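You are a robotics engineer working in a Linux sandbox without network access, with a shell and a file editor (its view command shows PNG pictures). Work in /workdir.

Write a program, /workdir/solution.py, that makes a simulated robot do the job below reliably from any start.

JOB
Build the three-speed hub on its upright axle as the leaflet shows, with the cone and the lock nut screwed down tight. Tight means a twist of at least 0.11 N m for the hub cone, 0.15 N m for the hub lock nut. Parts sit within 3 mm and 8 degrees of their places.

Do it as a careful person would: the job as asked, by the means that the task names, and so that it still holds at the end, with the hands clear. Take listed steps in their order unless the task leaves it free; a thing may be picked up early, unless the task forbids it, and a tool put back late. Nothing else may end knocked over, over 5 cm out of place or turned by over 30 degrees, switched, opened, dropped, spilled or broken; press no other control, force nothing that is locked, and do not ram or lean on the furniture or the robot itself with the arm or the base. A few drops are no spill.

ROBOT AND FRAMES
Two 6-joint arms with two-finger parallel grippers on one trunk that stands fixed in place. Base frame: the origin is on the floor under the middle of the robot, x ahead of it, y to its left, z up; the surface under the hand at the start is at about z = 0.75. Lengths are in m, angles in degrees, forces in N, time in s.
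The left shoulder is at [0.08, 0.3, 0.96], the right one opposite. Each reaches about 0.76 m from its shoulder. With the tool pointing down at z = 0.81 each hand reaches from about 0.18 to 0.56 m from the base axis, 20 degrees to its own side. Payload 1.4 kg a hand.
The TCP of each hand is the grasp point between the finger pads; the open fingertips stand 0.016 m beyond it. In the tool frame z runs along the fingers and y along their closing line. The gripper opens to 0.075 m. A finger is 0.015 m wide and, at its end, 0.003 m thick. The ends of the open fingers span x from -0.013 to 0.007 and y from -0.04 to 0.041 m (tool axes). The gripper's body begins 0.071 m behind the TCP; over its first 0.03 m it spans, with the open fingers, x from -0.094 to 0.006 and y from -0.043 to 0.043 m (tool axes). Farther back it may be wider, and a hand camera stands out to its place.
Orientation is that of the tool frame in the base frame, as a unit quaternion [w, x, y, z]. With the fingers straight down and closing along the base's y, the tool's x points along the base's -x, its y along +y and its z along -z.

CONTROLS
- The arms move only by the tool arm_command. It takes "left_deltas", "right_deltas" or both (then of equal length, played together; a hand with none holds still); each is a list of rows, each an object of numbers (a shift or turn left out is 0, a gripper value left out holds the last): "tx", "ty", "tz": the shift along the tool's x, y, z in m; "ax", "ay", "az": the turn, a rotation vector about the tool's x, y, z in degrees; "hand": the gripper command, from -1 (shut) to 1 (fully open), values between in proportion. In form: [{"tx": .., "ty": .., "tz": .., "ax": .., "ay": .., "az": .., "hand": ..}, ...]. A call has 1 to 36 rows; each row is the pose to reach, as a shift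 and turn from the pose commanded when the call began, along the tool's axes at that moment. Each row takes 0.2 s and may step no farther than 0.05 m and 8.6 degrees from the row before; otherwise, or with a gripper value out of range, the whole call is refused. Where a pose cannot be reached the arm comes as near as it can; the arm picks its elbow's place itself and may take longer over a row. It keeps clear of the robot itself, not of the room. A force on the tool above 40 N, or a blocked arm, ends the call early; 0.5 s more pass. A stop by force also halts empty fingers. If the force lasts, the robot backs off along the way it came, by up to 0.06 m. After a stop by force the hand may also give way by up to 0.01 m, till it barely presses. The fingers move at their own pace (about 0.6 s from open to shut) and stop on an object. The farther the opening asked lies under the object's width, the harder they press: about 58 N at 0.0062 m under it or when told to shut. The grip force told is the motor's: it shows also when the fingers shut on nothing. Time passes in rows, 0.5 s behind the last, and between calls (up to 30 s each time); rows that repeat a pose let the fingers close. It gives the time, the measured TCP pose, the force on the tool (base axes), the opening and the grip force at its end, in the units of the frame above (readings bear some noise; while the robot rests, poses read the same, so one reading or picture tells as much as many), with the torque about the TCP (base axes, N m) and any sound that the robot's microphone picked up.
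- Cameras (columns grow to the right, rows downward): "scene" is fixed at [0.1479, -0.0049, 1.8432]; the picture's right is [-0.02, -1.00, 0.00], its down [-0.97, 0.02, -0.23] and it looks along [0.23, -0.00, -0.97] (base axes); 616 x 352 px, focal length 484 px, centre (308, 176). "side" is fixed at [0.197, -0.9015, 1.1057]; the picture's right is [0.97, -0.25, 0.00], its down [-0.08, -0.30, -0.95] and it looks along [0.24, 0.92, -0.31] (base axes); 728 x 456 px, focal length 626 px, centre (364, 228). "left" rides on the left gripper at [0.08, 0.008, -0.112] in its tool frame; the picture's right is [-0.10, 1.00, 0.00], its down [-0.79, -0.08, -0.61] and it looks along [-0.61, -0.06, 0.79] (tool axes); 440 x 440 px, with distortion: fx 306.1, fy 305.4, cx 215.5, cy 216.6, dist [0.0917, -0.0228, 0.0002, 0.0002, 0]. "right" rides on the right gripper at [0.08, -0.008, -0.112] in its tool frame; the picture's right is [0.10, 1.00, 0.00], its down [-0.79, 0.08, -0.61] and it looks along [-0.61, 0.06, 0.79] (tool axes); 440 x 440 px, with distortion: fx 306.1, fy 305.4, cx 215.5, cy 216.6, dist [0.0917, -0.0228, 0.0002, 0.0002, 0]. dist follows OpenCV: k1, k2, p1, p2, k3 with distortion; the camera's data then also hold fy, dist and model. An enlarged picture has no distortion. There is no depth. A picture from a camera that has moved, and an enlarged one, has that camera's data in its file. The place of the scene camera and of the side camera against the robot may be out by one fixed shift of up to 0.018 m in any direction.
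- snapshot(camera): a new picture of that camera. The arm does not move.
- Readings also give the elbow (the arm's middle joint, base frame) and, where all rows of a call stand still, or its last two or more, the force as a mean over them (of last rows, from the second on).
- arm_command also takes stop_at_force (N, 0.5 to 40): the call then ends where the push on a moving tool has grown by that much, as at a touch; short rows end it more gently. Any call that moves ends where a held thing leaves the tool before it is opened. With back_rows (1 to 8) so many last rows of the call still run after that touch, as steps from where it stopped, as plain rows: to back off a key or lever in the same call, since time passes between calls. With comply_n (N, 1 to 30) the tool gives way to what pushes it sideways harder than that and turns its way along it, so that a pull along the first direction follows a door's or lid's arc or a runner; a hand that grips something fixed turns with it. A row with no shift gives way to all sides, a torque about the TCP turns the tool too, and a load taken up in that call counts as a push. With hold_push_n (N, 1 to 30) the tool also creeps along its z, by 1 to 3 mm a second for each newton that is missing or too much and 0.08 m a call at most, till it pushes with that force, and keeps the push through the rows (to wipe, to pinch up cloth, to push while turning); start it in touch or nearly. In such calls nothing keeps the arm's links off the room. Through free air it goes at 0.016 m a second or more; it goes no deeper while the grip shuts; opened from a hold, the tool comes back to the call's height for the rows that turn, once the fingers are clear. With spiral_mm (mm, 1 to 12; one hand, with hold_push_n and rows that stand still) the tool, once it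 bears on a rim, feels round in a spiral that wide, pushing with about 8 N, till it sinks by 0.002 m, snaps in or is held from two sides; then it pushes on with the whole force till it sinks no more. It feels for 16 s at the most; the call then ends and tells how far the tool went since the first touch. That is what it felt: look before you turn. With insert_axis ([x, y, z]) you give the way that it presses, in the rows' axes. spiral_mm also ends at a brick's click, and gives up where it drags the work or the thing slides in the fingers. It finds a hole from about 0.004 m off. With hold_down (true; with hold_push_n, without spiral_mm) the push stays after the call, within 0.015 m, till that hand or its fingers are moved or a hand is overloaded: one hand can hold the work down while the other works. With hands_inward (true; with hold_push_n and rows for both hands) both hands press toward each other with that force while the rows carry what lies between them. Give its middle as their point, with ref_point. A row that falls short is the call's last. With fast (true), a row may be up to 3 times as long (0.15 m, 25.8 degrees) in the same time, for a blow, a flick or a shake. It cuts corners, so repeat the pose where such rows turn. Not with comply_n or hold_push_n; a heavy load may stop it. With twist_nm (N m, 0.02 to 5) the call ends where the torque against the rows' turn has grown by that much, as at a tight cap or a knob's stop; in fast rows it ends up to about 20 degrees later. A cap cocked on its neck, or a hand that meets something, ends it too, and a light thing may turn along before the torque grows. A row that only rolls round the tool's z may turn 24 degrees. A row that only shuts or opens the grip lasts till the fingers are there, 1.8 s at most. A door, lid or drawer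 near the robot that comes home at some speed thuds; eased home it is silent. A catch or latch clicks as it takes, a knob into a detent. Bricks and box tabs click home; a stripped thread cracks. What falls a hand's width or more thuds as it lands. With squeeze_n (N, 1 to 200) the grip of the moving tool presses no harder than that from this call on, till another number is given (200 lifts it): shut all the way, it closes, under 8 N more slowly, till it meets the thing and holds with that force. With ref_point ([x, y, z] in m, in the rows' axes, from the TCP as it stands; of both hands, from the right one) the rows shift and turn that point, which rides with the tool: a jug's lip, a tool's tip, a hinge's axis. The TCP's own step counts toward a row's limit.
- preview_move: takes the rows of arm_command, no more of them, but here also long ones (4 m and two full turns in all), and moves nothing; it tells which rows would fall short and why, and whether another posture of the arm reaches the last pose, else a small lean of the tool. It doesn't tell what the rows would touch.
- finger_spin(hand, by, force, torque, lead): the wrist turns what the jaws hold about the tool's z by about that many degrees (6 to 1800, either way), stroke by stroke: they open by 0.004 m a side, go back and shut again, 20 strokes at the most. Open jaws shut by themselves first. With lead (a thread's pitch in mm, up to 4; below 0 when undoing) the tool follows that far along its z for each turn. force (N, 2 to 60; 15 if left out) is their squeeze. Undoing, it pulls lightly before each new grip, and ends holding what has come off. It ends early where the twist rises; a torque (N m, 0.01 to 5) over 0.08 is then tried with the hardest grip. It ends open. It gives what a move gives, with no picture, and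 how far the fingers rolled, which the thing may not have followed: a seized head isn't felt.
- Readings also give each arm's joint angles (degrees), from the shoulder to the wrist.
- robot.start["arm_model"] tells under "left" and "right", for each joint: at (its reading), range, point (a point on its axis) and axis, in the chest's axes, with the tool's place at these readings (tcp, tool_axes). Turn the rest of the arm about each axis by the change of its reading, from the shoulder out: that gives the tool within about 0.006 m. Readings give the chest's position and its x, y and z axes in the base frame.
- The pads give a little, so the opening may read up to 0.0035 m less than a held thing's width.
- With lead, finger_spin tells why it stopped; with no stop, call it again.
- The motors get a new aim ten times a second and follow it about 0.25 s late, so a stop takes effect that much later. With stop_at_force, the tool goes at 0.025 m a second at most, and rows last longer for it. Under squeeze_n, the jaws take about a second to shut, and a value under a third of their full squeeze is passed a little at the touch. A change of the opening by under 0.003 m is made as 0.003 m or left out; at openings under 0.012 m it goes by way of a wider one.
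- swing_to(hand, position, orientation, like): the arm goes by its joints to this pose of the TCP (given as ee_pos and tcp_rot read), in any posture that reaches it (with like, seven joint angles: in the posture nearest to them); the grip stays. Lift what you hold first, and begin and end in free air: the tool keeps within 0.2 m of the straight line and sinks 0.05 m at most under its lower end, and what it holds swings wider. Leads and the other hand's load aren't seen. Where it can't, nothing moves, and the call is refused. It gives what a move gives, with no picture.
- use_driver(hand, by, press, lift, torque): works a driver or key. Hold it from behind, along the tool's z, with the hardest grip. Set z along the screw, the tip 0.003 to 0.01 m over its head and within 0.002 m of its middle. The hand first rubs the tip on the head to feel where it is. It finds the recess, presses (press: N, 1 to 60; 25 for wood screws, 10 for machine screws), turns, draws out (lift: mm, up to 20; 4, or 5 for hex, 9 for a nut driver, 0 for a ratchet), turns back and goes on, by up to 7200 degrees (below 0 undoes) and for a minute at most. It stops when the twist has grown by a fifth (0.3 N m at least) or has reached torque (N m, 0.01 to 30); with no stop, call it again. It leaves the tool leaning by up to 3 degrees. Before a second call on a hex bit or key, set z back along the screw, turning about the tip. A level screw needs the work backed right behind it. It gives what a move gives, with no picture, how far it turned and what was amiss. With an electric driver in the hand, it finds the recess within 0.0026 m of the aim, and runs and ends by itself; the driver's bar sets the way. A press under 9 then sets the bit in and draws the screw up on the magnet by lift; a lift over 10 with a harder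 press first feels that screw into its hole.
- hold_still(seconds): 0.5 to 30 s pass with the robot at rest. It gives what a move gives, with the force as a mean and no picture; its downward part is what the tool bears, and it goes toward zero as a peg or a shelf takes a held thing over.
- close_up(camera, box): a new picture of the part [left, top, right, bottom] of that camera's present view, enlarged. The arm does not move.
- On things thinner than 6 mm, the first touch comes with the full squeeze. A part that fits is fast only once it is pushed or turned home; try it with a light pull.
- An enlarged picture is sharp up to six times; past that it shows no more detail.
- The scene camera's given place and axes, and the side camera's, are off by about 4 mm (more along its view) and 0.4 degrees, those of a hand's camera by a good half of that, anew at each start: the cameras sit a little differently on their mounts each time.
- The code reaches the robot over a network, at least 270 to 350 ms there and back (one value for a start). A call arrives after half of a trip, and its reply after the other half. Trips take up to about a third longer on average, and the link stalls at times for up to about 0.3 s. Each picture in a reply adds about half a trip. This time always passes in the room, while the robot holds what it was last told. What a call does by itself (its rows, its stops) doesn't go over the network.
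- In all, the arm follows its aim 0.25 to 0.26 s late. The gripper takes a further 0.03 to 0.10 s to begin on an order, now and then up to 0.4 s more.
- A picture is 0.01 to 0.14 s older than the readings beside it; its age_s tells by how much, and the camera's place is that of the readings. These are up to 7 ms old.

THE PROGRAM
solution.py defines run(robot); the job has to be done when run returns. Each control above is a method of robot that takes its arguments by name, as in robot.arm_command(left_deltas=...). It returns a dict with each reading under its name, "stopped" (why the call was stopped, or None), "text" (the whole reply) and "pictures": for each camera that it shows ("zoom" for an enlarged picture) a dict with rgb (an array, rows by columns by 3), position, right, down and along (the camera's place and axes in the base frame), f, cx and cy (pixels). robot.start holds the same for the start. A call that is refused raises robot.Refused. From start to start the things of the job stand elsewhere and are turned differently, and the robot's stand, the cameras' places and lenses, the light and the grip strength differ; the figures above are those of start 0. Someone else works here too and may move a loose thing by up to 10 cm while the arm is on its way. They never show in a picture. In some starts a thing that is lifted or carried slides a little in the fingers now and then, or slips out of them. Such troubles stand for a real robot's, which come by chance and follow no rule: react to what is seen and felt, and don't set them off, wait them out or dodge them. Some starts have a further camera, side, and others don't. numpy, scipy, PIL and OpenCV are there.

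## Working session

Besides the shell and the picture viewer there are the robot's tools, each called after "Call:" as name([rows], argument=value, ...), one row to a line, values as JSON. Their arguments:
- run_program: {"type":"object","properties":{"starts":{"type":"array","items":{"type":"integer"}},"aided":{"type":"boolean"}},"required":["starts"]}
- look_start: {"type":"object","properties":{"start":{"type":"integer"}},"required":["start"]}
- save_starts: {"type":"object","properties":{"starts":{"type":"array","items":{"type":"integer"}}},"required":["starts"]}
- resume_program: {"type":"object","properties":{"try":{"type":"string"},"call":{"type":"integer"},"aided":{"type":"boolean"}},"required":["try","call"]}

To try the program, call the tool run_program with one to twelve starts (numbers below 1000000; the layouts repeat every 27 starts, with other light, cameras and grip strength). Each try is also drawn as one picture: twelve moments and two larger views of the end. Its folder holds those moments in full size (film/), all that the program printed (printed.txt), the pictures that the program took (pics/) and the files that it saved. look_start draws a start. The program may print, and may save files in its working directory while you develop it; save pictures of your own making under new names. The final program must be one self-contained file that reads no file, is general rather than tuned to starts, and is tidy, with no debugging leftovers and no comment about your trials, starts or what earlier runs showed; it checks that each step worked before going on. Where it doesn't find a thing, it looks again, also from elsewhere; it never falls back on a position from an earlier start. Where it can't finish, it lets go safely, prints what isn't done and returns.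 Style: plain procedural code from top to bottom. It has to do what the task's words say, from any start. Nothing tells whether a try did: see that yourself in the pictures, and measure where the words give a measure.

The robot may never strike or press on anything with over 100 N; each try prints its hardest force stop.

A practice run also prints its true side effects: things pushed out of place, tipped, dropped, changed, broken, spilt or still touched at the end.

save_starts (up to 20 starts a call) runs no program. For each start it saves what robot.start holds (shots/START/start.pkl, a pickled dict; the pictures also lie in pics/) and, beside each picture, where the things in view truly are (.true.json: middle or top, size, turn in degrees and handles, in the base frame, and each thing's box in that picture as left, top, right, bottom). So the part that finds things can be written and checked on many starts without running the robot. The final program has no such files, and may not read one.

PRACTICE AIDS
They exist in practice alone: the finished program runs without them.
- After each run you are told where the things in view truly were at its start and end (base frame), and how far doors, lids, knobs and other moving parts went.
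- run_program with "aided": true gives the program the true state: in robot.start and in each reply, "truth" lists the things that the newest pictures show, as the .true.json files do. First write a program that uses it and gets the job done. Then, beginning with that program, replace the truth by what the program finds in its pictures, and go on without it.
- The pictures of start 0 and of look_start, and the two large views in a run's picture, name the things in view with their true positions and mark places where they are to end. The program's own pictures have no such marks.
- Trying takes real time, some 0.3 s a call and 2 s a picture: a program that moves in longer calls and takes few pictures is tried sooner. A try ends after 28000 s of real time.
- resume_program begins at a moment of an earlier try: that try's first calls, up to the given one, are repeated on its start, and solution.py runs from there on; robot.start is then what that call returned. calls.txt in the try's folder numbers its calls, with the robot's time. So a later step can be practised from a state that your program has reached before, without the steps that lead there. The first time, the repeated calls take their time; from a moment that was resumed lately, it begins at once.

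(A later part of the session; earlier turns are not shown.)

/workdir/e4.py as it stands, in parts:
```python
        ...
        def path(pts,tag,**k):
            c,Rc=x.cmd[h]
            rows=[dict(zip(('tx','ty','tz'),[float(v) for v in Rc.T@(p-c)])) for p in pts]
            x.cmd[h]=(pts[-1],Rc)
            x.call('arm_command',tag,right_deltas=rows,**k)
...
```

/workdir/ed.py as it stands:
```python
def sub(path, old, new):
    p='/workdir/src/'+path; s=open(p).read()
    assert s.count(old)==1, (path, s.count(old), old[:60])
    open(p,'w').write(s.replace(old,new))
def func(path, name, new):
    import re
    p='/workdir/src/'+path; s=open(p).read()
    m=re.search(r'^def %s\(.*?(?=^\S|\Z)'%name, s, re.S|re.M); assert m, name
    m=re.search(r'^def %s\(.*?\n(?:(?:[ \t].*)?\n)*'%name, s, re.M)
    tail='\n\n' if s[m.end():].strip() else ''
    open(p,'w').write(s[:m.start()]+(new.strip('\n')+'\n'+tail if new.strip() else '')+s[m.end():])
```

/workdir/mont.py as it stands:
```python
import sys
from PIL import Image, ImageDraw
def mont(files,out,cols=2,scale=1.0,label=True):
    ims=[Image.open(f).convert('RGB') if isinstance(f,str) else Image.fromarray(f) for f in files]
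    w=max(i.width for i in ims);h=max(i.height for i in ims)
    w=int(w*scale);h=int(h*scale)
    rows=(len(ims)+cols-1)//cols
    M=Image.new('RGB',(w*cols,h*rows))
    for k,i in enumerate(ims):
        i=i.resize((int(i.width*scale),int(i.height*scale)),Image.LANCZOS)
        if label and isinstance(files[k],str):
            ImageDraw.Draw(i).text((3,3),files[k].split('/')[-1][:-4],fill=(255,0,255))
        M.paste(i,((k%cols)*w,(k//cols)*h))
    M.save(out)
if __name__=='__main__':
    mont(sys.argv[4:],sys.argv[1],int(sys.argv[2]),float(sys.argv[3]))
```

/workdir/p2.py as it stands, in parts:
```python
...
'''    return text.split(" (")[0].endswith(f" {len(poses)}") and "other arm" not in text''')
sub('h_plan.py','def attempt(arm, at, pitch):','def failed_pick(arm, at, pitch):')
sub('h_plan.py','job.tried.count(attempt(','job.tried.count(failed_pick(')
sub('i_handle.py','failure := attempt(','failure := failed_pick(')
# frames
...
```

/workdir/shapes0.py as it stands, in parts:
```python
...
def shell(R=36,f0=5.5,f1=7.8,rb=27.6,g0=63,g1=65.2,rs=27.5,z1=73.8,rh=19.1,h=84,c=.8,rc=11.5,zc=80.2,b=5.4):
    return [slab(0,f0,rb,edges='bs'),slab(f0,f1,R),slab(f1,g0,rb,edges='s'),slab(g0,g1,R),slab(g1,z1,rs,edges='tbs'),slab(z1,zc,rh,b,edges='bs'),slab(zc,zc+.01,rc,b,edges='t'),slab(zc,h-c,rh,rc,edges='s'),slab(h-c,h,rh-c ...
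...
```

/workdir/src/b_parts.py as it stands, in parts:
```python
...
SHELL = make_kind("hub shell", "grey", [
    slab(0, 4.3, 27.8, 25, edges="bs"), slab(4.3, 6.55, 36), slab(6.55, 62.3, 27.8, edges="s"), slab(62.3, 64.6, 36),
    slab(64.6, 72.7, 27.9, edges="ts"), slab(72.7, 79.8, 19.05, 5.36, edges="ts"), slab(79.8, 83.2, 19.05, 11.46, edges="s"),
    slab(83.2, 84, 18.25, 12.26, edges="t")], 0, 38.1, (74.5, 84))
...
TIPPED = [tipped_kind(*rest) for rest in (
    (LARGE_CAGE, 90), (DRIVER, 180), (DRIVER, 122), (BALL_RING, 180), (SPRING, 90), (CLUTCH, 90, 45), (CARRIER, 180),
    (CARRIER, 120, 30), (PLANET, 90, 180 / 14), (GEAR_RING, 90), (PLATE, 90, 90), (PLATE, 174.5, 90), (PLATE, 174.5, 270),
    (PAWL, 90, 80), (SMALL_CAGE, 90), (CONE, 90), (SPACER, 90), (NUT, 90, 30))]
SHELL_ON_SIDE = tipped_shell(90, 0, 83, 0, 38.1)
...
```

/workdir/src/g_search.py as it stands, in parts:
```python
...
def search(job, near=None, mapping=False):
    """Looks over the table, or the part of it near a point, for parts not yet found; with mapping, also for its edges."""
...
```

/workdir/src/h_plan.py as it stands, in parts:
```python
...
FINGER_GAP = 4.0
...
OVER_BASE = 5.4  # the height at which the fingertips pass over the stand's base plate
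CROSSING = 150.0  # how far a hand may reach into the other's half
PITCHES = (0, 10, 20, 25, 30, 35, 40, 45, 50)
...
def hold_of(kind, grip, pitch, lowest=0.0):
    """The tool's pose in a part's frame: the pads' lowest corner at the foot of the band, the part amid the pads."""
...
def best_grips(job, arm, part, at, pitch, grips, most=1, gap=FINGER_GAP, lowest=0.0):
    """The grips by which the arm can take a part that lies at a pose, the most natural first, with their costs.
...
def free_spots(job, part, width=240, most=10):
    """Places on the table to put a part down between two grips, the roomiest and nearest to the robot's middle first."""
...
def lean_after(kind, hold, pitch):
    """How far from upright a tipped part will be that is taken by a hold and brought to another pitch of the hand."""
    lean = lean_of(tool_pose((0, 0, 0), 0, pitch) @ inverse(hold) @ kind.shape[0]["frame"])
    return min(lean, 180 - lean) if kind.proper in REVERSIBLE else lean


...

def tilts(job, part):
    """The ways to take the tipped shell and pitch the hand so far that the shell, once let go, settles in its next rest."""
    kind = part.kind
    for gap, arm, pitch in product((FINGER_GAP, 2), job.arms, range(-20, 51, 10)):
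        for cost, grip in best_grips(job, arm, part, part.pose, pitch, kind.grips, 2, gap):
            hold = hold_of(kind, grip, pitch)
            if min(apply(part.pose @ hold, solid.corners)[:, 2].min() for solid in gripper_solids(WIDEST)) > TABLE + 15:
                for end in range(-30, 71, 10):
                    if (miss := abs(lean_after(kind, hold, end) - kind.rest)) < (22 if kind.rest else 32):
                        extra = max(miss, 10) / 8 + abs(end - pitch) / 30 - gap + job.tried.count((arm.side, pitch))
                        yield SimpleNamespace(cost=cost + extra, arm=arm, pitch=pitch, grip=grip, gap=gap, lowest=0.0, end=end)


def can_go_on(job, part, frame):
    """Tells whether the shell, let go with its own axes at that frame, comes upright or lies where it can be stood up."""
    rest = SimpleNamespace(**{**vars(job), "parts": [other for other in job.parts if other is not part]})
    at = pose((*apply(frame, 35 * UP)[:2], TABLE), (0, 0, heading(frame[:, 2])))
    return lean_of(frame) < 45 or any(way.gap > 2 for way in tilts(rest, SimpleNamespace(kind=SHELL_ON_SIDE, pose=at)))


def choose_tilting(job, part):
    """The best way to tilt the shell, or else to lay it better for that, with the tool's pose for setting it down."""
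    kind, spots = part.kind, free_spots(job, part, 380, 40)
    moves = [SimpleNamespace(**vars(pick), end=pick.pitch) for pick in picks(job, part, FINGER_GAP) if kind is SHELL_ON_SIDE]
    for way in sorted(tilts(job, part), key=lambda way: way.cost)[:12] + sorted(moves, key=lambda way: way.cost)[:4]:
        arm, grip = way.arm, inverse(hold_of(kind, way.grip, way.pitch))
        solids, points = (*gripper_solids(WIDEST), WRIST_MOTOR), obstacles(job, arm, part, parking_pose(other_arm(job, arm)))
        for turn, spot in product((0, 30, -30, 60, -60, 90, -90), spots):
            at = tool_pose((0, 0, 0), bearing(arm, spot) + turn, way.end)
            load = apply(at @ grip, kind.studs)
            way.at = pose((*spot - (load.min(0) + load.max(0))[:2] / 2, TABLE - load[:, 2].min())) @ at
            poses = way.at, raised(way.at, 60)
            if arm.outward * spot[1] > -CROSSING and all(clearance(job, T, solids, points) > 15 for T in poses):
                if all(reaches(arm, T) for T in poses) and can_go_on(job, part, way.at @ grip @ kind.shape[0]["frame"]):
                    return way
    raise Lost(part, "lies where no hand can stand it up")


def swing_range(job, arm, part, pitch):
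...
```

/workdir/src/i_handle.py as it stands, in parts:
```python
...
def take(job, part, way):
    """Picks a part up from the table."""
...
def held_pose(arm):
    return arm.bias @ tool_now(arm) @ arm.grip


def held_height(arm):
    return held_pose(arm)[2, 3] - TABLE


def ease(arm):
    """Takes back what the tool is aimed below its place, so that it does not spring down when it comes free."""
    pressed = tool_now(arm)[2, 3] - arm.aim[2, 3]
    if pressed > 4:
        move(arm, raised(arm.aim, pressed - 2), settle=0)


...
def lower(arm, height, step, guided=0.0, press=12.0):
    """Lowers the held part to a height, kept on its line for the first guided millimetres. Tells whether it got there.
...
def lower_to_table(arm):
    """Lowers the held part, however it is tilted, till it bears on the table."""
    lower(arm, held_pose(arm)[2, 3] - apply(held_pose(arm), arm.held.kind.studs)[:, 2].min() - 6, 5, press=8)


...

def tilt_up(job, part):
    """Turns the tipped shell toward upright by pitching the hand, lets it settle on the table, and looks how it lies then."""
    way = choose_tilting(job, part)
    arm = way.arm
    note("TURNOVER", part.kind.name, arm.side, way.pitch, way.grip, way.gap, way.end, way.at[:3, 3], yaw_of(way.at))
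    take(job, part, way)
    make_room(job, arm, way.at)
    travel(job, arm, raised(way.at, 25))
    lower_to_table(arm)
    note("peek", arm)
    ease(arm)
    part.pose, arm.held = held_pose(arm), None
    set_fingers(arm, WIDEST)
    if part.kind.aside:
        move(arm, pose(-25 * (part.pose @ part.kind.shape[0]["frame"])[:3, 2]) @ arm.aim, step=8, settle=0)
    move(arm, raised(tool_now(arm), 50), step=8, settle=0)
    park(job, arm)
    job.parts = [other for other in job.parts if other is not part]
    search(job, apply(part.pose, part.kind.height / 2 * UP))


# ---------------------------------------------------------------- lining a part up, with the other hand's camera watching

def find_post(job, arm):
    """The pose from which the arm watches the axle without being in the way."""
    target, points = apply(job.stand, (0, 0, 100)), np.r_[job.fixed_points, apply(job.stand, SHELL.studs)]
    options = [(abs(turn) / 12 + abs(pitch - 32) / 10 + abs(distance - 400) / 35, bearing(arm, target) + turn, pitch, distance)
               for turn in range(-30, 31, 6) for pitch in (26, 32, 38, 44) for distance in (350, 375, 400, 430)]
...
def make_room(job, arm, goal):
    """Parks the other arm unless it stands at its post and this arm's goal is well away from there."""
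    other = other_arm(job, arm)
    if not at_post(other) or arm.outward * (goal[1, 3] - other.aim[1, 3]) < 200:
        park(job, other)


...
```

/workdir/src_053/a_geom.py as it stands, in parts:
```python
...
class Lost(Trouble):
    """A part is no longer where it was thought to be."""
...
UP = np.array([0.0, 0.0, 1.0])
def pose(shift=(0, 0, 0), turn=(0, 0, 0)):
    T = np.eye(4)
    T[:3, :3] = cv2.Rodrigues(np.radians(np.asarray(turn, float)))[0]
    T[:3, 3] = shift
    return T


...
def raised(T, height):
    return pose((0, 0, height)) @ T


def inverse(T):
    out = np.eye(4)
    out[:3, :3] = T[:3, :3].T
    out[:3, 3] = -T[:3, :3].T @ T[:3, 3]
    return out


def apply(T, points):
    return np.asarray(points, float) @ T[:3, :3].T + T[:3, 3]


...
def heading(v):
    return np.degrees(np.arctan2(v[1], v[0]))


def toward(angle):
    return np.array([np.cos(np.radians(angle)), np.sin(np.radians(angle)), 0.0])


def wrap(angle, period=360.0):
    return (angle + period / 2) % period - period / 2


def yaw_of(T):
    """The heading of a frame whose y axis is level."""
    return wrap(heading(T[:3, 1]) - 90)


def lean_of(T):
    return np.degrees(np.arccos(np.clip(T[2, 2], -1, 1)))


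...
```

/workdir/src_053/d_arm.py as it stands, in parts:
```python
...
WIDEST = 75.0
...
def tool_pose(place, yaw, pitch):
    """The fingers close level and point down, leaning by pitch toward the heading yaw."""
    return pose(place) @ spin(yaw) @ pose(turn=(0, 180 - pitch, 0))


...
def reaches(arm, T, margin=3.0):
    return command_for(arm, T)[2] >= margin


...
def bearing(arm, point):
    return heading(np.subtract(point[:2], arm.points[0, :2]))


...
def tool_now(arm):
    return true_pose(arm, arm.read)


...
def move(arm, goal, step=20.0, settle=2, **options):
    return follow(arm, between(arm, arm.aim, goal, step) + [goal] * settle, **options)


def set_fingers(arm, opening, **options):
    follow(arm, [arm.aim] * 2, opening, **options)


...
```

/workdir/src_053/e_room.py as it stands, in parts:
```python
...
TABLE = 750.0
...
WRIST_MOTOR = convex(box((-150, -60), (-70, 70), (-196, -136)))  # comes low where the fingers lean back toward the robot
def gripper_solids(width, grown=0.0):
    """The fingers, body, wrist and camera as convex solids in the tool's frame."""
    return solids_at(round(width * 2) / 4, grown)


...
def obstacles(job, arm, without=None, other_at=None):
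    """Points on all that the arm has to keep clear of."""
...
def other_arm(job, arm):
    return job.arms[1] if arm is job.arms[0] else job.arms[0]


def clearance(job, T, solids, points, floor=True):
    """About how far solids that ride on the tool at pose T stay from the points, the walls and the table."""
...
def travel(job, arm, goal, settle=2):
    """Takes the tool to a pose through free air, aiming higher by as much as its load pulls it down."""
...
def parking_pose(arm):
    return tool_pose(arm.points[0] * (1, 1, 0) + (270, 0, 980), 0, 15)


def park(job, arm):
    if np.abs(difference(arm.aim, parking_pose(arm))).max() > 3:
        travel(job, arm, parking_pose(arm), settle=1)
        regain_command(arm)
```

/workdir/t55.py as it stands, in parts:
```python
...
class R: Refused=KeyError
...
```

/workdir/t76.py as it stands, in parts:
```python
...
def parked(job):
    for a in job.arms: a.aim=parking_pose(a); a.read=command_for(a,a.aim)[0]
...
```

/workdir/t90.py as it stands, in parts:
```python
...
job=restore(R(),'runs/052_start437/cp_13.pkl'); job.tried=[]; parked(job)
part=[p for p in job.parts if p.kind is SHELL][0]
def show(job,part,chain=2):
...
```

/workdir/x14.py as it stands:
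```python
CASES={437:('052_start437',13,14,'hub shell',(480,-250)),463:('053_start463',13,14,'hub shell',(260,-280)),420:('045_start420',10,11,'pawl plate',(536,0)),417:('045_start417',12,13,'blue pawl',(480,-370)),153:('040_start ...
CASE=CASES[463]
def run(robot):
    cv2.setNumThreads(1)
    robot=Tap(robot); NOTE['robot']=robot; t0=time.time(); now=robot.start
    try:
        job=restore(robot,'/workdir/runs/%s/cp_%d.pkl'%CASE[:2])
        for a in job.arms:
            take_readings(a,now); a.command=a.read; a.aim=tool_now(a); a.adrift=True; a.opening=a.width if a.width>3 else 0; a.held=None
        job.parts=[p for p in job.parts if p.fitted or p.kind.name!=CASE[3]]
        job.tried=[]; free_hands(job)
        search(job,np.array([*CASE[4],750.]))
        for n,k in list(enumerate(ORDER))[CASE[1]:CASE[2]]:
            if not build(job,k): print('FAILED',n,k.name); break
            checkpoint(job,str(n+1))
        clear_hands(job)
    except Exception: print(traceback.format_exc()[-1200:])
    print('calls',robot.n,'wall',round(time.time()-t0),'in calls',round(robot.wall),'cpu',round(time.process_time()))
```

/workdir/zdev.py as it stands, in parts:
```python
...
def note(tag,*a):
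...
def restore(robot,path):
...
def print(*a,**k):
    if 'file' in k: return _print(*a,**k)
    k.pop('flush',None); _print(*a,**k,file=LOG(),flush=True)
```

```bash
cd /workdir; grep -v " steer " runs/056_start463/log.txt | grep -v -E "preview|measure|line up|lower|adrift|wiggle" | cut -c1-150 | sed -n 71,100p; grep -E "^(1309|1398) .*lower" runs/056_start463/log.txt | cut -c1-250; ls runs/056_start463 | grep -E "peek|identify" | tr '\n' ' '; cd runs/056_start463; python3 ../../mont.py ../../m.png 4 0.6 n1305_hand.jpg n1309_peek.jpg $(ls n1319_identify*|head -1) n1373_look.jpg n1390_look.jpg n1394_hand.jpg n1398_peek.jpg $(ls n1408_identify*|head -1)
```

```text
1524 2183 identify tipped hub shell 0.49 | tipped hub shell 0.23 |
1524 2183 FOUND tipped hub shell [473.46 -88.53] 0.0 0.49
1524 2183 identify 
1531 2183 TURNOVER tipped hub shell right 50 30 4.0 -30 [361.34 -160.45 804.03] 75.9
1534 2210 look right tipped hub shell 0.5 [1.23 1.52 -0.59 -0.04 -0.24 0.]
1540 2216 look right tipped hub shell 0.58 [0.2 -1.26 0.18 -0.15 -0.08 -0.]
1541 2218 width 12.5 57.0
1544 2222 hand right tipped hub shell 0.6 [-0.3 -2.84 1.29 -0.56 -0.91 0.]
1555 2238 peek [362.3 -153.3 806.6] [361.3 -160.4 804.8] 12.2 57.5 [0.2, 1.3, 2.5]
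1564 2253 scan right [233. -301. 999.] 24 [170. -395. 875. 575.] [array([752., 99., 750.])] 2240
1565 2253 identify tipped hub shell 0.49 | tipped hub shell 0.48 |
1565 2253 FOUND tipped hub shell [401.32 -182.68] -104.61 0.49
1565 2253 identify 
1565 2253 TURNOVER tipped hub shell right 40 180 4.0 -30 [290.64 -238.85 844.88] 46.52
1568 2266 look right tipped hub shell 0.58 [-0.73 2.54 0.55 0.31 0.09 0.41]
1574 2273 look right tipped hub shell 0.68 [0.1 -0.94 -0.79 0.1 -0.06 -0.1]
1576 2275 look right tipped hub shell 0.68 [0.63 -1.22 -0.21 -0.14 -0.83 -0.21]
1580 2278 look right tipped hub shell 0.67 [1.19 -0.13 0.33 -0.55 -2.41 0.05]
1581 2280 width 36.5 57.0
1583 2282 hand right tipped hub shell 0.66 [-1.06 0.88 1.22 0.79 0.93 0.48]
1592 2296 peek [295.3 -235.2 846.5] [290.6 -238.8 843.9] 36.5 56.5 [-1.9, -1.2, 4.3]
1600 2309 scan right [230. -301. 1000.] 12 [170. -395. 875. 575.] [array([752., 99., 750.])] 2262
1601 2309 identify hub shell 0.59 | tipped hub shell 0.29 |
1601 2309 FOUND hub shell [321.24 -210.77] 0.0 0.59
1601 2309 identify 
1611 2309 WAY hub shell right 45 50 4.0 25.75 3.87
1614 2325 look right hub shell 0.64 [0.31 2.37 0.21 0.18 -0.47 0.]
1619 2331 look right hub shell 0.69 [0.09 -0.76 0.37 0.12 -0.52 -0.]
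1620 2333 width 36.5 56.7
1622 2334 hand right hub shell 0.69 [0.2 1.11 1.03 0.84 -0.65 -0.]
1309 1847 lower 26.28 [2.7 2.4 58.1 1.8] [4.3 2. 59.2 -0.8]
1398 1987 lower -5.38 [1.3 2.9 25.3 2.4] [5.1 4. 25.5 -3.3]
n1259_identify7.jpg n1262_identify10.jpg n1263_identify11.jpg n1263_identify12.jpg n1309_peek.jpg n1319_identify19.jpg n1319_identify20.jpg n1398_peek.jpg n1408_identify36.jpg n1408_identify37.jpg n1491_identify51.jpg n1491_identify52.jpg n1522_identify60.jpg n1523_identify61.jpg n1524_identify62.jpg n1524_identify63.jpg n1555_peek.jpg n1565_identify70.jpg n1565_identify71.jpg n1592_peek.jpg n1601_identify80.jpg n1601_identify81.jpg 
```

View /workdir/m.png

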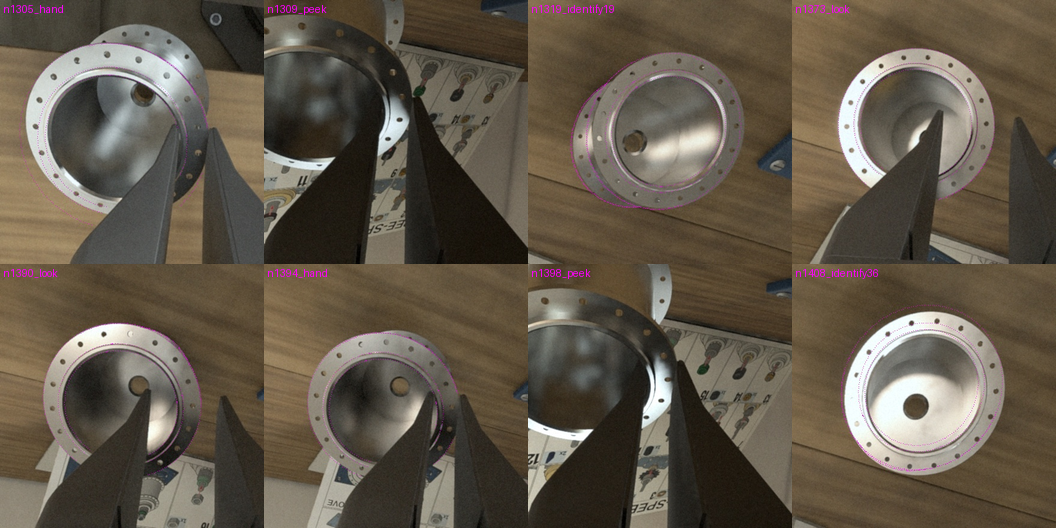

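```bash
cd /workdir; cat > tmp/e.py <<'E'
import sys; sys.path.insert(0,'.')
from ed import *
func('h_plan.py','tilts','''def tilts(job, part):
    """The ways to take the tipped shell and pitch the hand so far that the shell can be brought to its next rest."""
    kind = part.kind
    for gap, arm, pitch in product((FINGER_GAP, 2), job.arms, range(-20, 51, 10)):
        for cost, grip in best_grips(job, arm, part, part.pose, pitch, kind.grips, 2, gap):
            hold = hold_of(kind, grip, pitch)
            lowest = min(apply(part.pose @ hold, solid.corners)[:, 2].min() for solid in gripper_solids(WIDEST))
            fits_bore = not kind.aside or lean_after(kind, hold, 15) > 143
            for end in range(-30, 51 if kind.aside else 71, 10) if fits_bore and lowest > TABLE + 15 else ():
                if (miss := abs(lean_after(kind, hold, end) - kind.rest)) < (42 if kind.aside else 32):
                    extra = max(miss, 10) / 8 + abs(end - pitch) / 30 - gap + job.tried.count((arm.side, pitch))
                    yield SimpleNamespace(cost=cost + extra, arm=arm, pitch=pitch, grip=grip, gap=gap, lowest=0.0, end=end)
''')
sub('h_plan.py','poses = way.at, raised(way.at, 60)','poses = raised(way.at, FLAT_HEIGHT - way.at[2, 3] if kind.aside else 0), raised(way.at, 60)')
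sub('h_plan.py','''CROSSING = 150.0''','''FLAT_HEIGHT = TABLE + 43  # of a tool that holds the wall of the shell as it lies on its side
CROSSING = 150.0''')
func('i_handle.py','tilt_up','''def tilt_up(job, part):
    """Turns the tipped shell toward upright by pitching the hand, lets it settle on the table, and looks how it lies then.

    Held by its wall it may sag, so there it is pressed flat, loosely held, and the finger is drawn out of its bore.
    """
    way, kind = choose_tilting(job, part), part.kind
    arm = way.arm
    note("TURNOVER", kind.name, arm.side, way.pitch, way.grip, way.gap, way.end, way.at[:3, 3], yaw_of(way.at))
    take(job, part, way)
    move(arm, raised(arm.aim, 20), step=8, settle=0)
    make_room(job, arm, way.at)
    travel(job, arm, raised(way.at, 45))
    lower_to_table(arm)
    if kind.aside:
        set_fingers(arm, 0, squeeze_n=10)
        lower(arm, held_height(arm) + FLAT_HEIGHT - tool_now(arm)[2, 3], 5, press=20)
    note("peek", arm)
    ease(arm)
    part.pose, arm.held = held_pose(arm), None
    set_fingers(arm, WIDEST)
    if kind.aside:
        move(arm, pose(-25 * toward(heading((part.pose @ kind.shape[0]["frame"])[:, 2]))) @ arm.aim, step=8, settle=0)
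    move(arm, raised(tool_now(arm), 50), step=8, settle=0)
    park(job, arm)
    job.parts = [other for other in job.parts if other is not part]
    search(job, apply(part.pose, kind.height / 2 * UP))
''')
E
python3 tmp/e.py; ./mk.sh zdev.py x14.py; cat >> t90.py <<'E'
for yaw in range(0,360,45):
    part.kind=TIPPED[-2]; part.pose=pose((445,-200,750),(0,0,yaw)); print('slant',yaw,end=' '); show(job,part,0)
E
python3 t90.py | cut -c1-170 | sed -n '1,6p;25,40p'
```

```text
(423, -301) r 50 > -30 g 0 4.0 [ 270. -102.  804.] t 50 lean 100 0.7s | r 50 > -30 g 180 4.0 [ 296. -228.  844.] t 31 lean 10 0.5s | 
(205, -305) r -20 > 50 g 0 4.0 [391. -41. 810.] t -4 lean 110 1.1s | r 10 > 70 g 0 4.0 [330.  91. 836.] t 0 lean 30 0.7s | 
(300, -100) l 50 > -30 g 300 4.0 [383. 284. 804.] t 52 lean 100 1.9s | l 50 > -30 g 180 4.0 [295. 235. 844.] t 31 lean 10 0.4s | 
(650, -100) r 50 > -30 g 20 4.0 [ 270. -102.  804.] t 50 lean 100 4.4s | r 50 > -30 g 180 4.0 [ 296. -228.  844.] t 31 lean 10 0.4s | 
(400, 250) l 50 > -30 g 350 4.0 [383. 284. 804.] t 52 lean 100 1.3s | l 50 > -30 g 180 4.0 [295. 235. 844.] t 31 lean 10 0.4s | 
(560, -400) r 50 > -30 g 350 4.0 [ 270. -102.  804.] t 50 lean 100 1.6s | r 50 > -30 g 180 4.0 [ 296. -228.  844.] t 31 lean 10 0.4s | 
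slant 0 r 30 > 50 g 0 4.0 [390. -42. 811.] t -4 lean 111 0.6s | 
slant 45 r 30 > 50 g 0 4.0 [390. -42. 811.] t -4 lean 111 0.6s | 
slant 90 r 0 > -30 g 180 4.0 [ 270. -104.  803.] t 50 lean 101 0.5s | 
slant 135 r 0 > -30 g 180 4.0 [ 270. -104.  803.] t 50 lean 101 0.5s | 
slant 180 r 0 > -30 g 180 4.0 [ 270. -104.  803.] t 50 lean 101 0.4s | 
slant 225 r 0 > -30 g 180 4.0 [ 270. -104.  803.] t 50 lean 101 0.4s | 
slant 270 r 0 > -30 g 180 4.0 [ 270. -104.  803.] t 50 lean 101 0.5s | 
slant 315 r 30 > 50 g 0 4.0 [390. -42. 811.] t -4 lean 111 0.6s | 
```

Call:
resume_program(try="053_start463", call=1276)

```text
start 463: the program ran to its end; ended at 2207 s after 301 calls; force stops 0; side effects: none; picture: runs/057_start463/film.png
truly, at the start (base frame, m): large hub ball cage middle [0.521, -0.019, 0.753], turned -146.0 degrees; sprocket driver middle [0.281, 0.369, 0.762], turned 65.0 degrees; brass ball ring middle [0.4, 0.411, 0.756], turned -141.0 degrees; red clutch spring middle [0.483, 0.205, 0.754], turned -54.0 degrees; sliding clutch middle [0.53, 0.081, 0.754], turned 172.0 degrees; planet carrier middle [0.514, 0.31, 0.764], turned 1.0 degrees; toothed gear ring middle [0.45, -0.027, 0.771], turned -49.0 degrees; pawl plate middle [0.562, 0.217, 0.759], turned 24.0 degrees; hub shell middle [0.371, -0.248, 0.792], turned -91.0 degrees; small hub ball cage middle [0.384, 0.039, 0.753], turned 85.0 degrees; green axle spacer middle [0.305, 0.021, 0.754], turned -109.0 degrees; planet gear middle [0.294, 0.25, 0.756], turned -77.0 degrees; planet gear middle [0.391, -0.098, 0.756], turned -163.0 degrees; planet gear middle [0.269, 0.303, 0.756], turned 144.0 degrees; blue pawl middle [0.365, 0.172, 0.755], turned -48.0 degrees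; blue pawl middle [0.341, 0.206, 0.755], turned -46.0 degrees
truly, at the end (base frame, m): sprocket driver middle [0.445, 0.095, 0.793], turned -19.0 degrees; brass ball ring middle [0.444, 0.096, 0.795], turned -132.0 degrees; toothed gear ring middle [0.445, 0.096, 0.822], turned -18.0 degrees; pawl plate middle [0.445, 0.095, 0.851], turned -163.0 degrees; hub shell middle [0.445, 0.096, 0.835], turned -108.0 degrees; small hub ball cage middle [0.384, 0.039, 0.753], turned 85.0 degrees; green axle spacer middle [0.305, 0.021, 0.754], turned -109.0 degrees; blue pawl middle [0.431, 0.085, 0.855], turned -164.0 degrees; blue pawl middle [0.458, 0.105, 0.855], turned 17.0 degrees; hub cone middle [0.34, -0.09, 0.755], turned -76.0 degrees; hub lock nut middle [0.314, 0.083, 0.754], turned 165.0 degrees
```

```bash
cd /workdir; grep -v " steer " runs/057_start463/log.txt | grep -v -E "preview|measure|line up|adrift|wiggle|identify" | cut -c1-230 | head -36; cd runs/057_start463;  python3 ../../mont.py ../../m.png 6 0.45 $(ls n*_peek.jpg n*_hand.jpg | sort | head -6)
```

```text
1258 1799 scan right [234. -300. 998.] 0 [170. -395. 875. 575.] [array([752., 99., 750.])] 1924
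1261 1805 scan right [226. -256. 999.] 0 [170. -395. 875. 575.] [array([752., 99., 750.])] 505
1263 1805 FOUND tipped hub shell [209.2 -294.65] -0.0 0.68
1296 1805 TURNOVER tipped hub shell right -20 0 4.0 50 [410.16 -63.28 809.56] 30.02
1299 1831 look right tipped hub shell 0.82 [-1.92 -1.57 2.28 -0.72 -0.45 0.]
1302 1834 look right tipped hub shell 0.8 [-0.31 0.61 0.09 -0.41 -0.11 0.]
1303 1836 width 12.5 56.9
1305 1838 hand right tipped hub shell 0.72 [-0.15 0.34 0.24 0.27 1.54 0.]
1316 1853 lower 18.73 [-0.8 -0.5 52.6 -1.3] [-1.1 -0.1 46.9 -1.4] [-1.4 -0.2 41.7 -1.6] [-1.7 0. 37.4 0.2] [-1.8 -0.1 32.3 -0.9] [-1.2 0.5 27.7 0.6] [0.7 1.7 26.9 -0.3] [5. 3.7 27. 2.5]
1319 1857 lower 8.72 [8.2 6.7 39.5 4.7] [8. 5.5 41.1 1.4]
1319 1857 peek [410. -63.1 819.5] [404.4 -68. 811.1] 11.9 8.9 [1.1, 1.0, 1.4]
1329 1872 scan right [341. -227. 997.] 24 [170. -395. 875. 575.] [array([752., 99., 750.])] 2091
1330 1872 FOUND tipped hub shell [456.02 -67.37] 28.26 0.76
1330 1872 TURNOVER tipped hub shell right 30 0 4.0 50 [409.13 -82.01 810.54] 27.83
1333 1884 look right tipped hub shell 0.78 [0.15 -0.41 -0.2 -1.84 0.57 0.04]
1338 1890 look right tipped hub shell 0.77 [0.32 0.97 -0.5 -1.03 0.34 -0.06]
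1339 1892 width 11.3 57.4
1342 1895 hand right tipped hub shell 0.47 [-22.59 -9.15 -8.88 -9.53 15.06 3.69]
Trouble: the tipped hub shell does not sit right in the fingers.
1346 1901 lower -2 [-1.4 -0.7 20.1 -2.2] [2.3 1.8 19.3 1.]
1349 1904 look right tipped hub shell 0.15 [-7.14 3.76 -1.69 -1.16 -0.55 -0.4]
Trouble: the tipped hub shell is not where it lay.
1355 1915 scan right [341. -225. 998.] 23 [170. -395. 875. 575.] [array([752., 99., 750.])] 2198
1358 1915 FOUND tipped hub shell [461.32 -78.43] 0.0 0.49
1365 1915 TURNOVER tipped hub shell right 50 30 4.0 -30 [361.34 -160.45 804.03] 75.9
1368 1943 look right tipped hub shell 0.23 [12.86 3.91 1.11 1.32 -1.17 0.]
Trouble: the tipped hub shell is not where it lay.
1374 1953 scan right [339. -226. 999.] 24 [170. -395. 875. 575.] [array([752., 99., 750.])] 2144
1375 1953 FOUND tipped hub shell [400.4 -150.83] 0.0 0.53
1381 1953 TURNOVER tipped hub shell right 40 20 4.0 -30 [360.97 -162.83 813.28] 75.9
1384 1966 look right tipped hub shell 0.51 [0.29 0.69 -0.32 -0.12 -0.23 0.]
1389 1972 look right tipped hub shell 0.57 [0.72 -1.31 0.24 -0.12 -0.34 0.]
1393 1975 look right tipped hub shell 0.57 [0.3 -0.14 0.24 -0.08 -0.34 0.]
1394 1977 width 9.9 57.1
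1396 1979 hand right tipped hub shell 0.55 [1.08 -4.12 1.88 -2.25 -0.42 -0.]
1410 1997 lower 19.1 [-0.1 0.2 69.7 -1.5] [0.6 0.6 64.4 -1.2] [0.3 0.7 60.2 -2.8] [-0.2 -0.1 54.8 -1.3] [-0.1 0.3 49.8 -2.] [0.2 0.4 46. -2.4] [0.6 0.9 40.7 -0.4] [-0.1 0.5 35. -2.4] [0.3 1.1 30.4 -2.1] [0.8 0.7 26.9 -1.6] [0.7 0.
```

View /workdir/m.png

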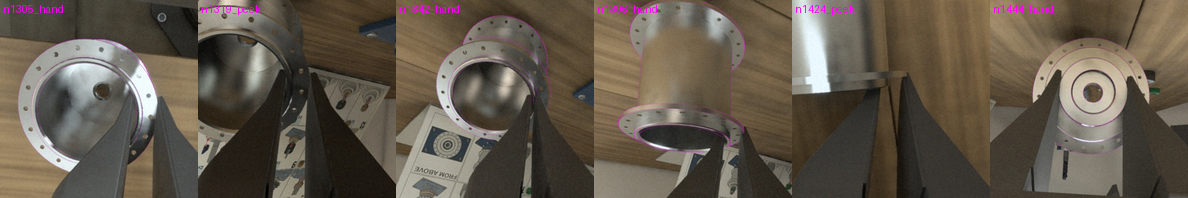

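```bash
cd /workdir; sed -i 's/FLAT_HEIGHT - tool_now(arm)\[2, 3\], 5, press=20)/FLAT_HEIGHT - tool_now(arm)[2, 3], 5, press=50)/' src/i_handle.py; grep -n "press=50" src/i_handle.py; ./mk.sh zdev.py x14.py
```

```text
294:        lower(arm, held_height(arm) + FLAT_HEIGHT - tool_now(arm)[2, 3], 5, press=50)
```

Call:
resume_program(try="053_start463", call=1276)

```text
start 463: the program ran to its end; ended at 2205 s after 301 calls; force stops 0; side effects: none; picture: runs/058_start463/film.png
truly, at the start (base frame, m): large hub ball cage middle [0.521, -0.019, 0.753], turned -146.0 degrees; sprocket driver middle [0.281, 0.369, 0.762], turned 65.0 degrees; brass ball ring middle [0.4, 0.411, 0.756], turned -141.0 degrees; red clutch spring middle [0.483, 0.205, 0.754], turned -54.0 degrees; sliding clutch middle [0.53, 0.081, 0.754], turned 172.0 degrees; planet carrier middle [0.514, 0.31, 0.764], turned 1.0 degrees; toothed gear ring middle [0.45, -0.027, 0.771], turned -49.0 degrees; pawl plate middle [0.562, 0.217, 0.759], turned 24.0 degrees; hub shell middle [0.371, -0.248, 0.792], turned -91.0 degrees; small hub ball cage middle [0.384, 0.039, 0.753], turned 85.0 degrees; green axle spacer middle [0.305, 0.021, 0.754], turned -109.0 degrees; planet gear middle [0.294, 0.25, 0.756], turned -77.0 degrees; planet gear middle [0.391, -0.098, 0.756], turned -163.0 degrees; planet gear middle [0.269, 0.303, 0.756], turned 144.0 degrees; blue pawl middle [0.365, 0.172, 0.755], turned -48.0 degrees; blue pawl middle [0.341, 0.206, 0.755], turned -46.0 degrees
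truly, at the end (base frame, m): sprocket driver middle [0.445, 0.095, 0.793], turned -19.0 degrees; brass ball ring middle [0.444, 0.095, 0.795], turned -132.0 degrees; toothed gear ring middle [0.445, 0.095, 0.822], turned -19.0 degrees; pawl plate middle [0.445, 0.095, 0.851], turned -163.0 degrees; hub shell middle [0.445, 0.095, 0.835], turned -108.0 degrees; small hub ball cage middle [0.384, 0.039, 0.753], turned 85.0 degrees; green axle spacer middle [0.305, 0.021, 0.754], turned -109.0 degrees; blue pawl middle [0.432, 0.085, 0.855], turned -164.0 degrees; blue pawl middle [0.458, 0.105, 0.855], turned 17.0 degrees; hub cone middle [0.34, -0.09, 0.755], turned -76.0 degrees; hub lock nut middle [0.314, 0.083, 0.754], turned 165.0 degrees
```

```bash
cd /workdir; grep -v " steer " runs/058_start463/log.txt | grep -v -E "preview|measure|line up|adrift|wiggle|identify|look|scan" | cut -c1-330 | head -24; sed -n '1336,1346p' runs/058_start463/calls.txt; grep -n "\[call" runs/058_start463/log.txt | cut -c1-260 | head
```

```text
1263 1806 FOUND tipped hub shell [209.48 -294.89] -0.0 0.68
1293 1806 TURNOVER tipped hub shell right -20 0 4.0 50 [410.16 -63.28 809.56] 30.02
1302 1838 width 11.3 57.0
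1304 1840 hand right tipped hub shell 0.64 [-4.85 -2.36 -1.06 -1.15 4.73 0.]
1311 1850 lower 16.71 [-0.9 -0.1 46.4 -2.4] [-1.2 -0.2 41.8 -1.8] [0.2 0.7 39.7 0.] [3.8 4. 40. 2.5]
1323 1864 lower 0.54 [4.5 3.3 43.1 2.6] [4.5 4.4 43.7 0.8] [4.3 4. 43.5 3.4] [3.6 4.3 43. 3.4] [1.7 3.9 39.2 3.8] [4.5 6.3 39.3 5.3] [6.8 9.5 39.3 6.1] [9.2 12.7 39.3 3.8] [12.1 15.8 40. 7.5] [14.8 18.1 40.3 9.4] [18.2 21.1 40.7 6.6]
1323 1864 peek [415.5 -52.8 818.8] [398.3 -74.5 787.1] 3.8 12.3 [-2.4, 0.8, 6.6]
Trouble: the tipped hub shell slipped out of the fingers.
1332 1876 FOUND tipped hub shell [457.1 -70.38] 26.38 0.66
1332 1876 TURNOVER tipped hub shell right 30 0 4.0 50 [409.13 -82.01 810.54] 27.83
1350 1905 width 11.3 56.8
1353 1908 hand right tipped hub shell 0.6 [-25.58 -9.36 -7.61 -10.22 19.19 3.45]
Trouble: the tipped hub shell does not sit right in the fingers.
1358 1914 lower -2 [0.8 0.6 24.2 -2.2] [1.4 0.2 20.8 -2.6] [4.1 2.6 19.1 0.5]
Trouble: the tipped hub shell is not where it lay.
1370 1928 FOUND tipped hub shell [460.61 -79.67] 0.0 0.48
1377 1928 TURNOVER tipped hub shell right 50 30 4.0 -30 [361.34 -160.45 804.03] 75.9
Trouble: the tipped hub shell is not where it lay.
1387 1966 FOUND tipped hub shell [399.38 -154.19] 0.0 0.49
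1393 1966 TURNOVER tipped hub shell right 40 20 4.0 -30 [360.97 -162.83 813.28] 75.9
1403 1987 width 10.4 57.5
1406 1990 hand right tipped hub shell 0.56 [1.02 -1.56 1.08 -0.35 -0.99 -0.]
1420 2008 lower 18.76 [0.1 0. 69.6 -2.7] [0. 0.9 64.6 -1.9] [-0.3 0.8 59.8 -1.5] [-0.4 0.9 55. -2.2] [0.4 1.3 49.2 -2.2] [-0.2 1.3 44.9 -2.] [-0. 1.2 39.9 -1.2] [0.2 1.2 34.3 -1.4] [1. 1.1 30. -0.1] [1.1 0.9 27.5 0.1] [0.6 -0.2 27.5 0.7]
1431 2020 lower 4.76 [-0. -0. 28.5 3.6] [-0.3 -0.2 28.5 3.3] [0.9 -2.9 27.6 7.9] [0.5 -2.9 27.4 6.8] [0.2 -4.5 16.4 2.7] [1.8 -3.3 8.3 2.] [1.8 -2.9 5.6 4.3] [1.7 -3.2 5.5 5.5] [1.6 -3. 5.5 3.9] [1.6 -3.1 4.8 5.3]
1336 1855.6 s arm_command
1337 1856.8 s arm_command
1338 1858.0 s arm_command
1339 1859.0 s arm_command
1340 1860.0 s arm_command
1341 1861.0 s arm_command
1342 1862.0 s arm_command
1343 1863.0 s arm_command
1344 1864.5 s arm_command
1345 1864.8 s close_up
1346 1867.1 s arm_command
50:   [call 1325 arm_command] stopped=stopped in row 2 (right hand): the held thing left the tool; the commanded pose is now the measured one ['stopped in row 2 (right hand): the held thing left the tool; the commanded pose is now the measured one']
52:   [call 1326 arm_command] stopped=stopped in row 1 (right hand): the held thing left the tool; the commanded pose is now the measured one ['stopped in row 1 (right hand): the held thing left the tool; the commanded pose is now the measured one']
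```

```bash
cd /workdir/runs/058_start463; ls n13[5-9]*.jpg | tr '\n' ' '; python3 ../../mont.py ../../m.png 6 0.48 $(ls n13[6-9]*_{look,identify*}.jpg | sort | head -12); awk '/^[0-9]+ /{n=$1} n>=1358&&n<=1390' log.txt | grep -v preview | cut -c1-170
```

```text
n1353_hand.jpg n1361_look.jpg n1367_scan.jpg n1368_identify29.jpg n1369_identify30.jpg n1370_identify31.jpg n1370_identify32.jpg n1380_look.jpg n1386_scan.jpg n1387_identify36.jpg n1387_identify37.jpg n1396_look.jpg 1358 1914 lower -2 [0.8 0.6 24.2 -2.2] [1.4 0.2 20.8 -2.6] [4.1 2.6 19.1 0.5]
1361 1918 look right tipped hub shell 0.15 [-1.01 4.86 2.05 0.16 -2.02 -4.78]
Trouble: the tipped hub shell is not where it lay.
1367 1928 scan right [341. -225. 998.] 24 [170. -395. 875. 575.] [array([752., 99., 750.])] 2193
1368 1928 identify lock nut 0.19 | tipped hub shell 0.18 |
1369 1928 identify tipped hub shell 0.49 | tipped hub shell 0.22 |
1370 1928 identify tipped hub shell 0.48 | hub shell 0.21 |
1370 1928 FOUND tipped hub shell [460.61 -79.67] 0.0 0.48
1370 1928 identify 
1377 1928 TURNOVER tipped hub shell right 50 30 4.0 -30 [361.34 -160.45 804.03] 75.9
1380 1956 look right tipped hub shell 0.19 [16.46 3.8 1.82 1.45 -0.4 0.]
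Trouble: the tipped hub shell is not where it lay.
1386 1966 scan right [342. -225. 997.] 23 [170. -395. 875. 575.] [array([752., 99., 750.])] 2146
1387 1966 identify tipped hub shell 0.49 | hub shell 0.24 |
1387 1966 FOUND tipped hub shell [399.38 -154.19] 0.0 0.49
1387 1966 identify 
```

View /workdir/m.png

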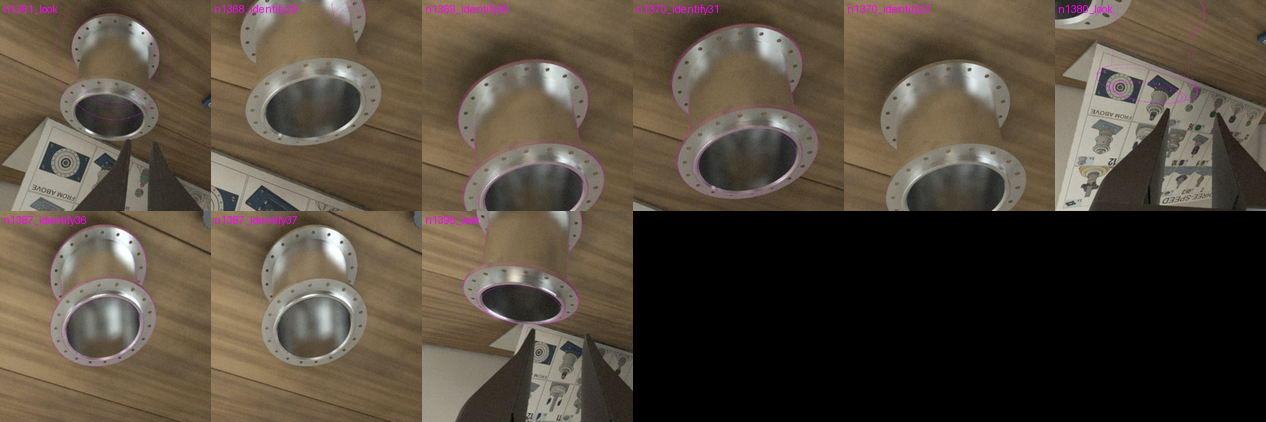

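```bash
cd /workdir; cat > tmp/e.py <<'E'
import sys; sys.path.insert(0,'.')
from ed import *
func('h_plan.py','tilts','''def tilts(job, part):
    """The ways to take the tipped shell and pitch the hand till it can be brought to its next rest, or only to move it.

    A finger in its bore has little room to lean toward the bore's middle, so there the hand has to end up over the shell.
    """
    kind = part.kind
    for gap, arm, pitch in product((FINGER_GAP, 2), job.arms, range(-20, 51, 10)):
        for cost, grip in best_grips(job, arm, part, part.pose, pitch, kind.grips, 2, gap):
            hold = hold_of(kind, grip, pitch)
            lowest = min(apply(part.pose @ hold, solid.corners)[:, 2].min() for solid in gripper_solids(WIDEST))
            if lowest < TABLE + 15 or kind.aside and lean_after(kind, hold, 15) < 143:
                continue
            for end in range(-30, pitch + 1 if kind.aside else 71, 10):
                miss = abs(lean_after(kind, hold, end) - kind.rest)
                if miss < 32 or end == pitch:
                    extra = max(miss, 10) / 8 + abs(end - pitch) / 30 - gap + job.tried.count((arm.side, pitch))
                    yield SimpleNamespace(cost=cost + extra, arm=arm, pitch=pitch, grip=grip, gap=gap, lowest=0.0, end=end)
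''')
func('h_plan.py','can_go_on','''def can_go_on(job, part, at):
    """Tells whether the tipped shell, let go at a pose, comes upright or to a rest from which it can be tilted."""
    kind, frame = part.kind, at @ part.kind.shape[0]["frame"]
    if lean_of(frame) < 45:
        return True
    if lean_of(at) > 5:
        kind, at = SHELL_ON_SIDE, pose((*apply(frame, 35 * UP)[:2], TABLE), (0, 0, heading(frame[:, 2])))
    then = SimpleNamespace(**{**vars(job), "parts": [other for other in job.parts if other is not part]})
    return any(way.gap > 2 and way.end != way.pitch for way in tilts(then, SimpleNamespace(kind=kind, pose=at)))
''')
func('h_plan.py','choose_tilting','''def choose_tilting(job, part):
    """The best way to tilt the shell, or else to place it better for that, with the tool's pose for setting it down."""
    kind, spots = part.kind, free_spots(job, part, 380, 40)
    ways = sorted(tilts(job, part), key=lambda way: way.cost)
    for way in [way for way in ways if way.end != way.pitch][:12] + [way for way in ways if way.end == way.pitch][:4]:
        arm, grip = way.arm, inverse(hold_of(kind, way.grip, way.pitch))
        solids, points = (*gripper_solids(WIDEST), WRIST_MOTOR), obstacles(job, arm, part, parking_pose(other_arm(job, arm)))
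        way.flatten = kind.aside and way.end != way.pitch
        for turn, spot in product((0, 30, -30, 60, -60, 90, -90), spots):
            at = tool_pose((0, 0, 0), bearing(arm, spot) + turn, way.end)
            load = apply(at @ grip, kind.studs)
            way.at = pose((*spot - (load.min(0) + load.max(0))[:2] / 2, TABLE - load[:, 2].min())) @ at
            poses = raised(way.at, FLAT_HEIGHT - way.at[2, 3] if way.flatten else 0), raised(way.at, 60)
            if arm.outward * spot[1] > -CROSSING and all(clearance(job, T, solids, points) > 15 for T in poses):
                if all(reaches(arm, T) for T in poses) and can_go_on(job, part, way.at @ grip):
                    return way
    raise Lost(part, "lies where no hand can stand it up")
''')
sub('i_handle.py','''    if kind.aside:
        set_fingers(arm, 0, squeeze_n=10)''','''    if way.flatten:
        set_fingers(arm, 0, squeeze_n=10)''')
sub('i_handle.py','''    if kind.aside:
        move(''','''    if way.flatten:
        move(''')
E
python3 tmp/e.py; ./mk.sh zdev.py x14.py; cat > t90.py <<'E'
exec(open('t76.py').read().split("if __name__")[0])
job=restore(R(),'runs/053_start463/cp_13.pkl'); job.tried=[]; parked(job)
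part=[p for p in job.parts if p.kind is SHELL][0]
def show(job,part,chain=3):
    t=time.time()
    try:
        w=choose_tilting(job,part); hold=hold_of(part.kind,w.grip,w.pitch)
        print(w.arm.side[0],w.pitch,'>',w.end,w.at[:2,3].round(),'t',round(wrap(yaw_of(w.at)-bearing(w.arm,w.at[:3,3]))),'lean',round(lean_after(part.kind,hold,w.end)),'%.1fs'%(time.time()-t),end=' | ')
        if lean_after(part.kind,hold,w.end)>45 and chain:
            at=w.at@inverse(hold); F=at@part.kind.shape[0]['frame']
            if w.end==w.pitch: part.pose=at
            else: mid=apply(F,(0,0,34.5)); part.kind=SHELL_ON_SIDE; part.pose=pose((*mid[:2],750),(0,0,heading(F[:,2])))
            return show(job,part,chain-1)
        print()
    except Trouble as e: print('NONE', round(time.time()-t,1))
for xy in ((423,-301),(209,-295),(300,-200),(650,-100),(400,250),(560,-400)):
    part.kind=TIPPED[-3]; part.pose=pose((*xy,750)); print(xy,end=' '); show(job,part)
for k in TIPPED[-2:]:
  for xy in ((260,-250),(560,-250)):
    for yaw in range(0,360,90):
      part.kind=k; part.pose=pose((*xy,750),(0,0,yaw)); print(k.rest,xy,yaw,end=' '); show(job,part)
E
python3 t90.py
```

```text
(423, -301) r 50 > -30 [ 361. -160.] t 51 lean 100 0.5s | r 50 > -30 [ 296. -233.] t 31 lean 10 0.2s | 
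(209, -295) r 30 > -30 [ 360. -167.] t 52 lean 120 0.5s | r 50 > -30 [ 296. -233.] t 31 lean 10 0.2s | 
(300, -200) r 50 > -30 [ 361. -160.] t 51 lean 100 0.5s | r 50 > -30 [ 296. -233.] t 31 lean 10 0.2s | 
(650, -100) NONE 0.3
(400, 250) l 50 > -30 [381. 299.] t 51 lean 100 0.6s | l 50 > -30 [295. 210.] t 31 lean 10 0.2s | 
(560, -400) r 50 > -30 [ 361. -160.] t 51 lean 100 1.0s | r 50 > -30 [ 296. -233.] t 31 lean 10 0.2s | 
90 (260, -250) 0 NONE 0.1
90 (260, -250) 90 r 0 > -30 [ 363. -182.] t 51 lean 101 0.4s | r 50 > -30 [ 296. -233.] t 31 lean 10 0.2s | 
90 (260, -250) 180 r 0 > -30 [ 363. -182.] t 51 lean 101 0.4s | r 50 > -30 [ 296. -233.] t 31 lean 10 0.2s | 
90 (260, -250) 270 r 0 > -30 [ 363. -182.] t 51 lean 101 0.4s | r 50 > -30 [ 296. -233.] t 31 lean 10 0.2s | 
90 (560, -250) 0 r 30 > 30 [ 449. -130.] t 94 lean 131 6.7s | r 0 > -30 [ 363. -182.] t 51 lean 101 0.6s | r 50 > -30 [ 296. -233.] t 31 lean 10 0.2s | 
90 (560, -250) 90 r 30 > 30 [ 449. -130.] t 94 lean 131 6.5s | r 0 > -30 [ 363. -182.] t 51 lean 101 0.6s | r 50 > -30 [ 296. -233.] t 31 lean 10 0.2s | 
90 (560, -250) 180 NONE 0.1
90 (560, -250) 270 r 0 > -30 [ 363. -182.] t 51 lean 101 0.5s | r 50 > -30 [ 296. -233.] t 31 lean 10 0.2s | 
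0 (260, -250) 0 r -10 > 70 [482. -88.] t 0 lean 10 0.1s | 
0 (260, -250) 90 r -10 > 70 [482. -88.] t 0 lean 10 0.2s | 
0 (260, -250) 180 r -20 > -20 [ 381. -221.] t 0 lean 90 0.1s | r 50 > -30 [ 296. -233.] t 31 lean 10 0.2s | 
0 (260, -250) 270 r -10 > 70 [482. -88.] t 0 lean 10 0.2s | 
0 (560, -250) 0 r 30 > 30 [514. -70.] t 0 lean 90 0.2s | r 10 > 70 [496. -81.] t 0 lean 30 0.3s | 
0 (560, -250) 90 r 10 > 70 [496. -81.] t 0 lean 30 0.2s | 
0 (560, -250) 180 r 50 > -30 [ 296. -233.] t 31 lean 10 0.2s | 
0 (560, -250) 270 r -10 > 70 [482. -88.] t 0 lean 10 0.2s | 
```

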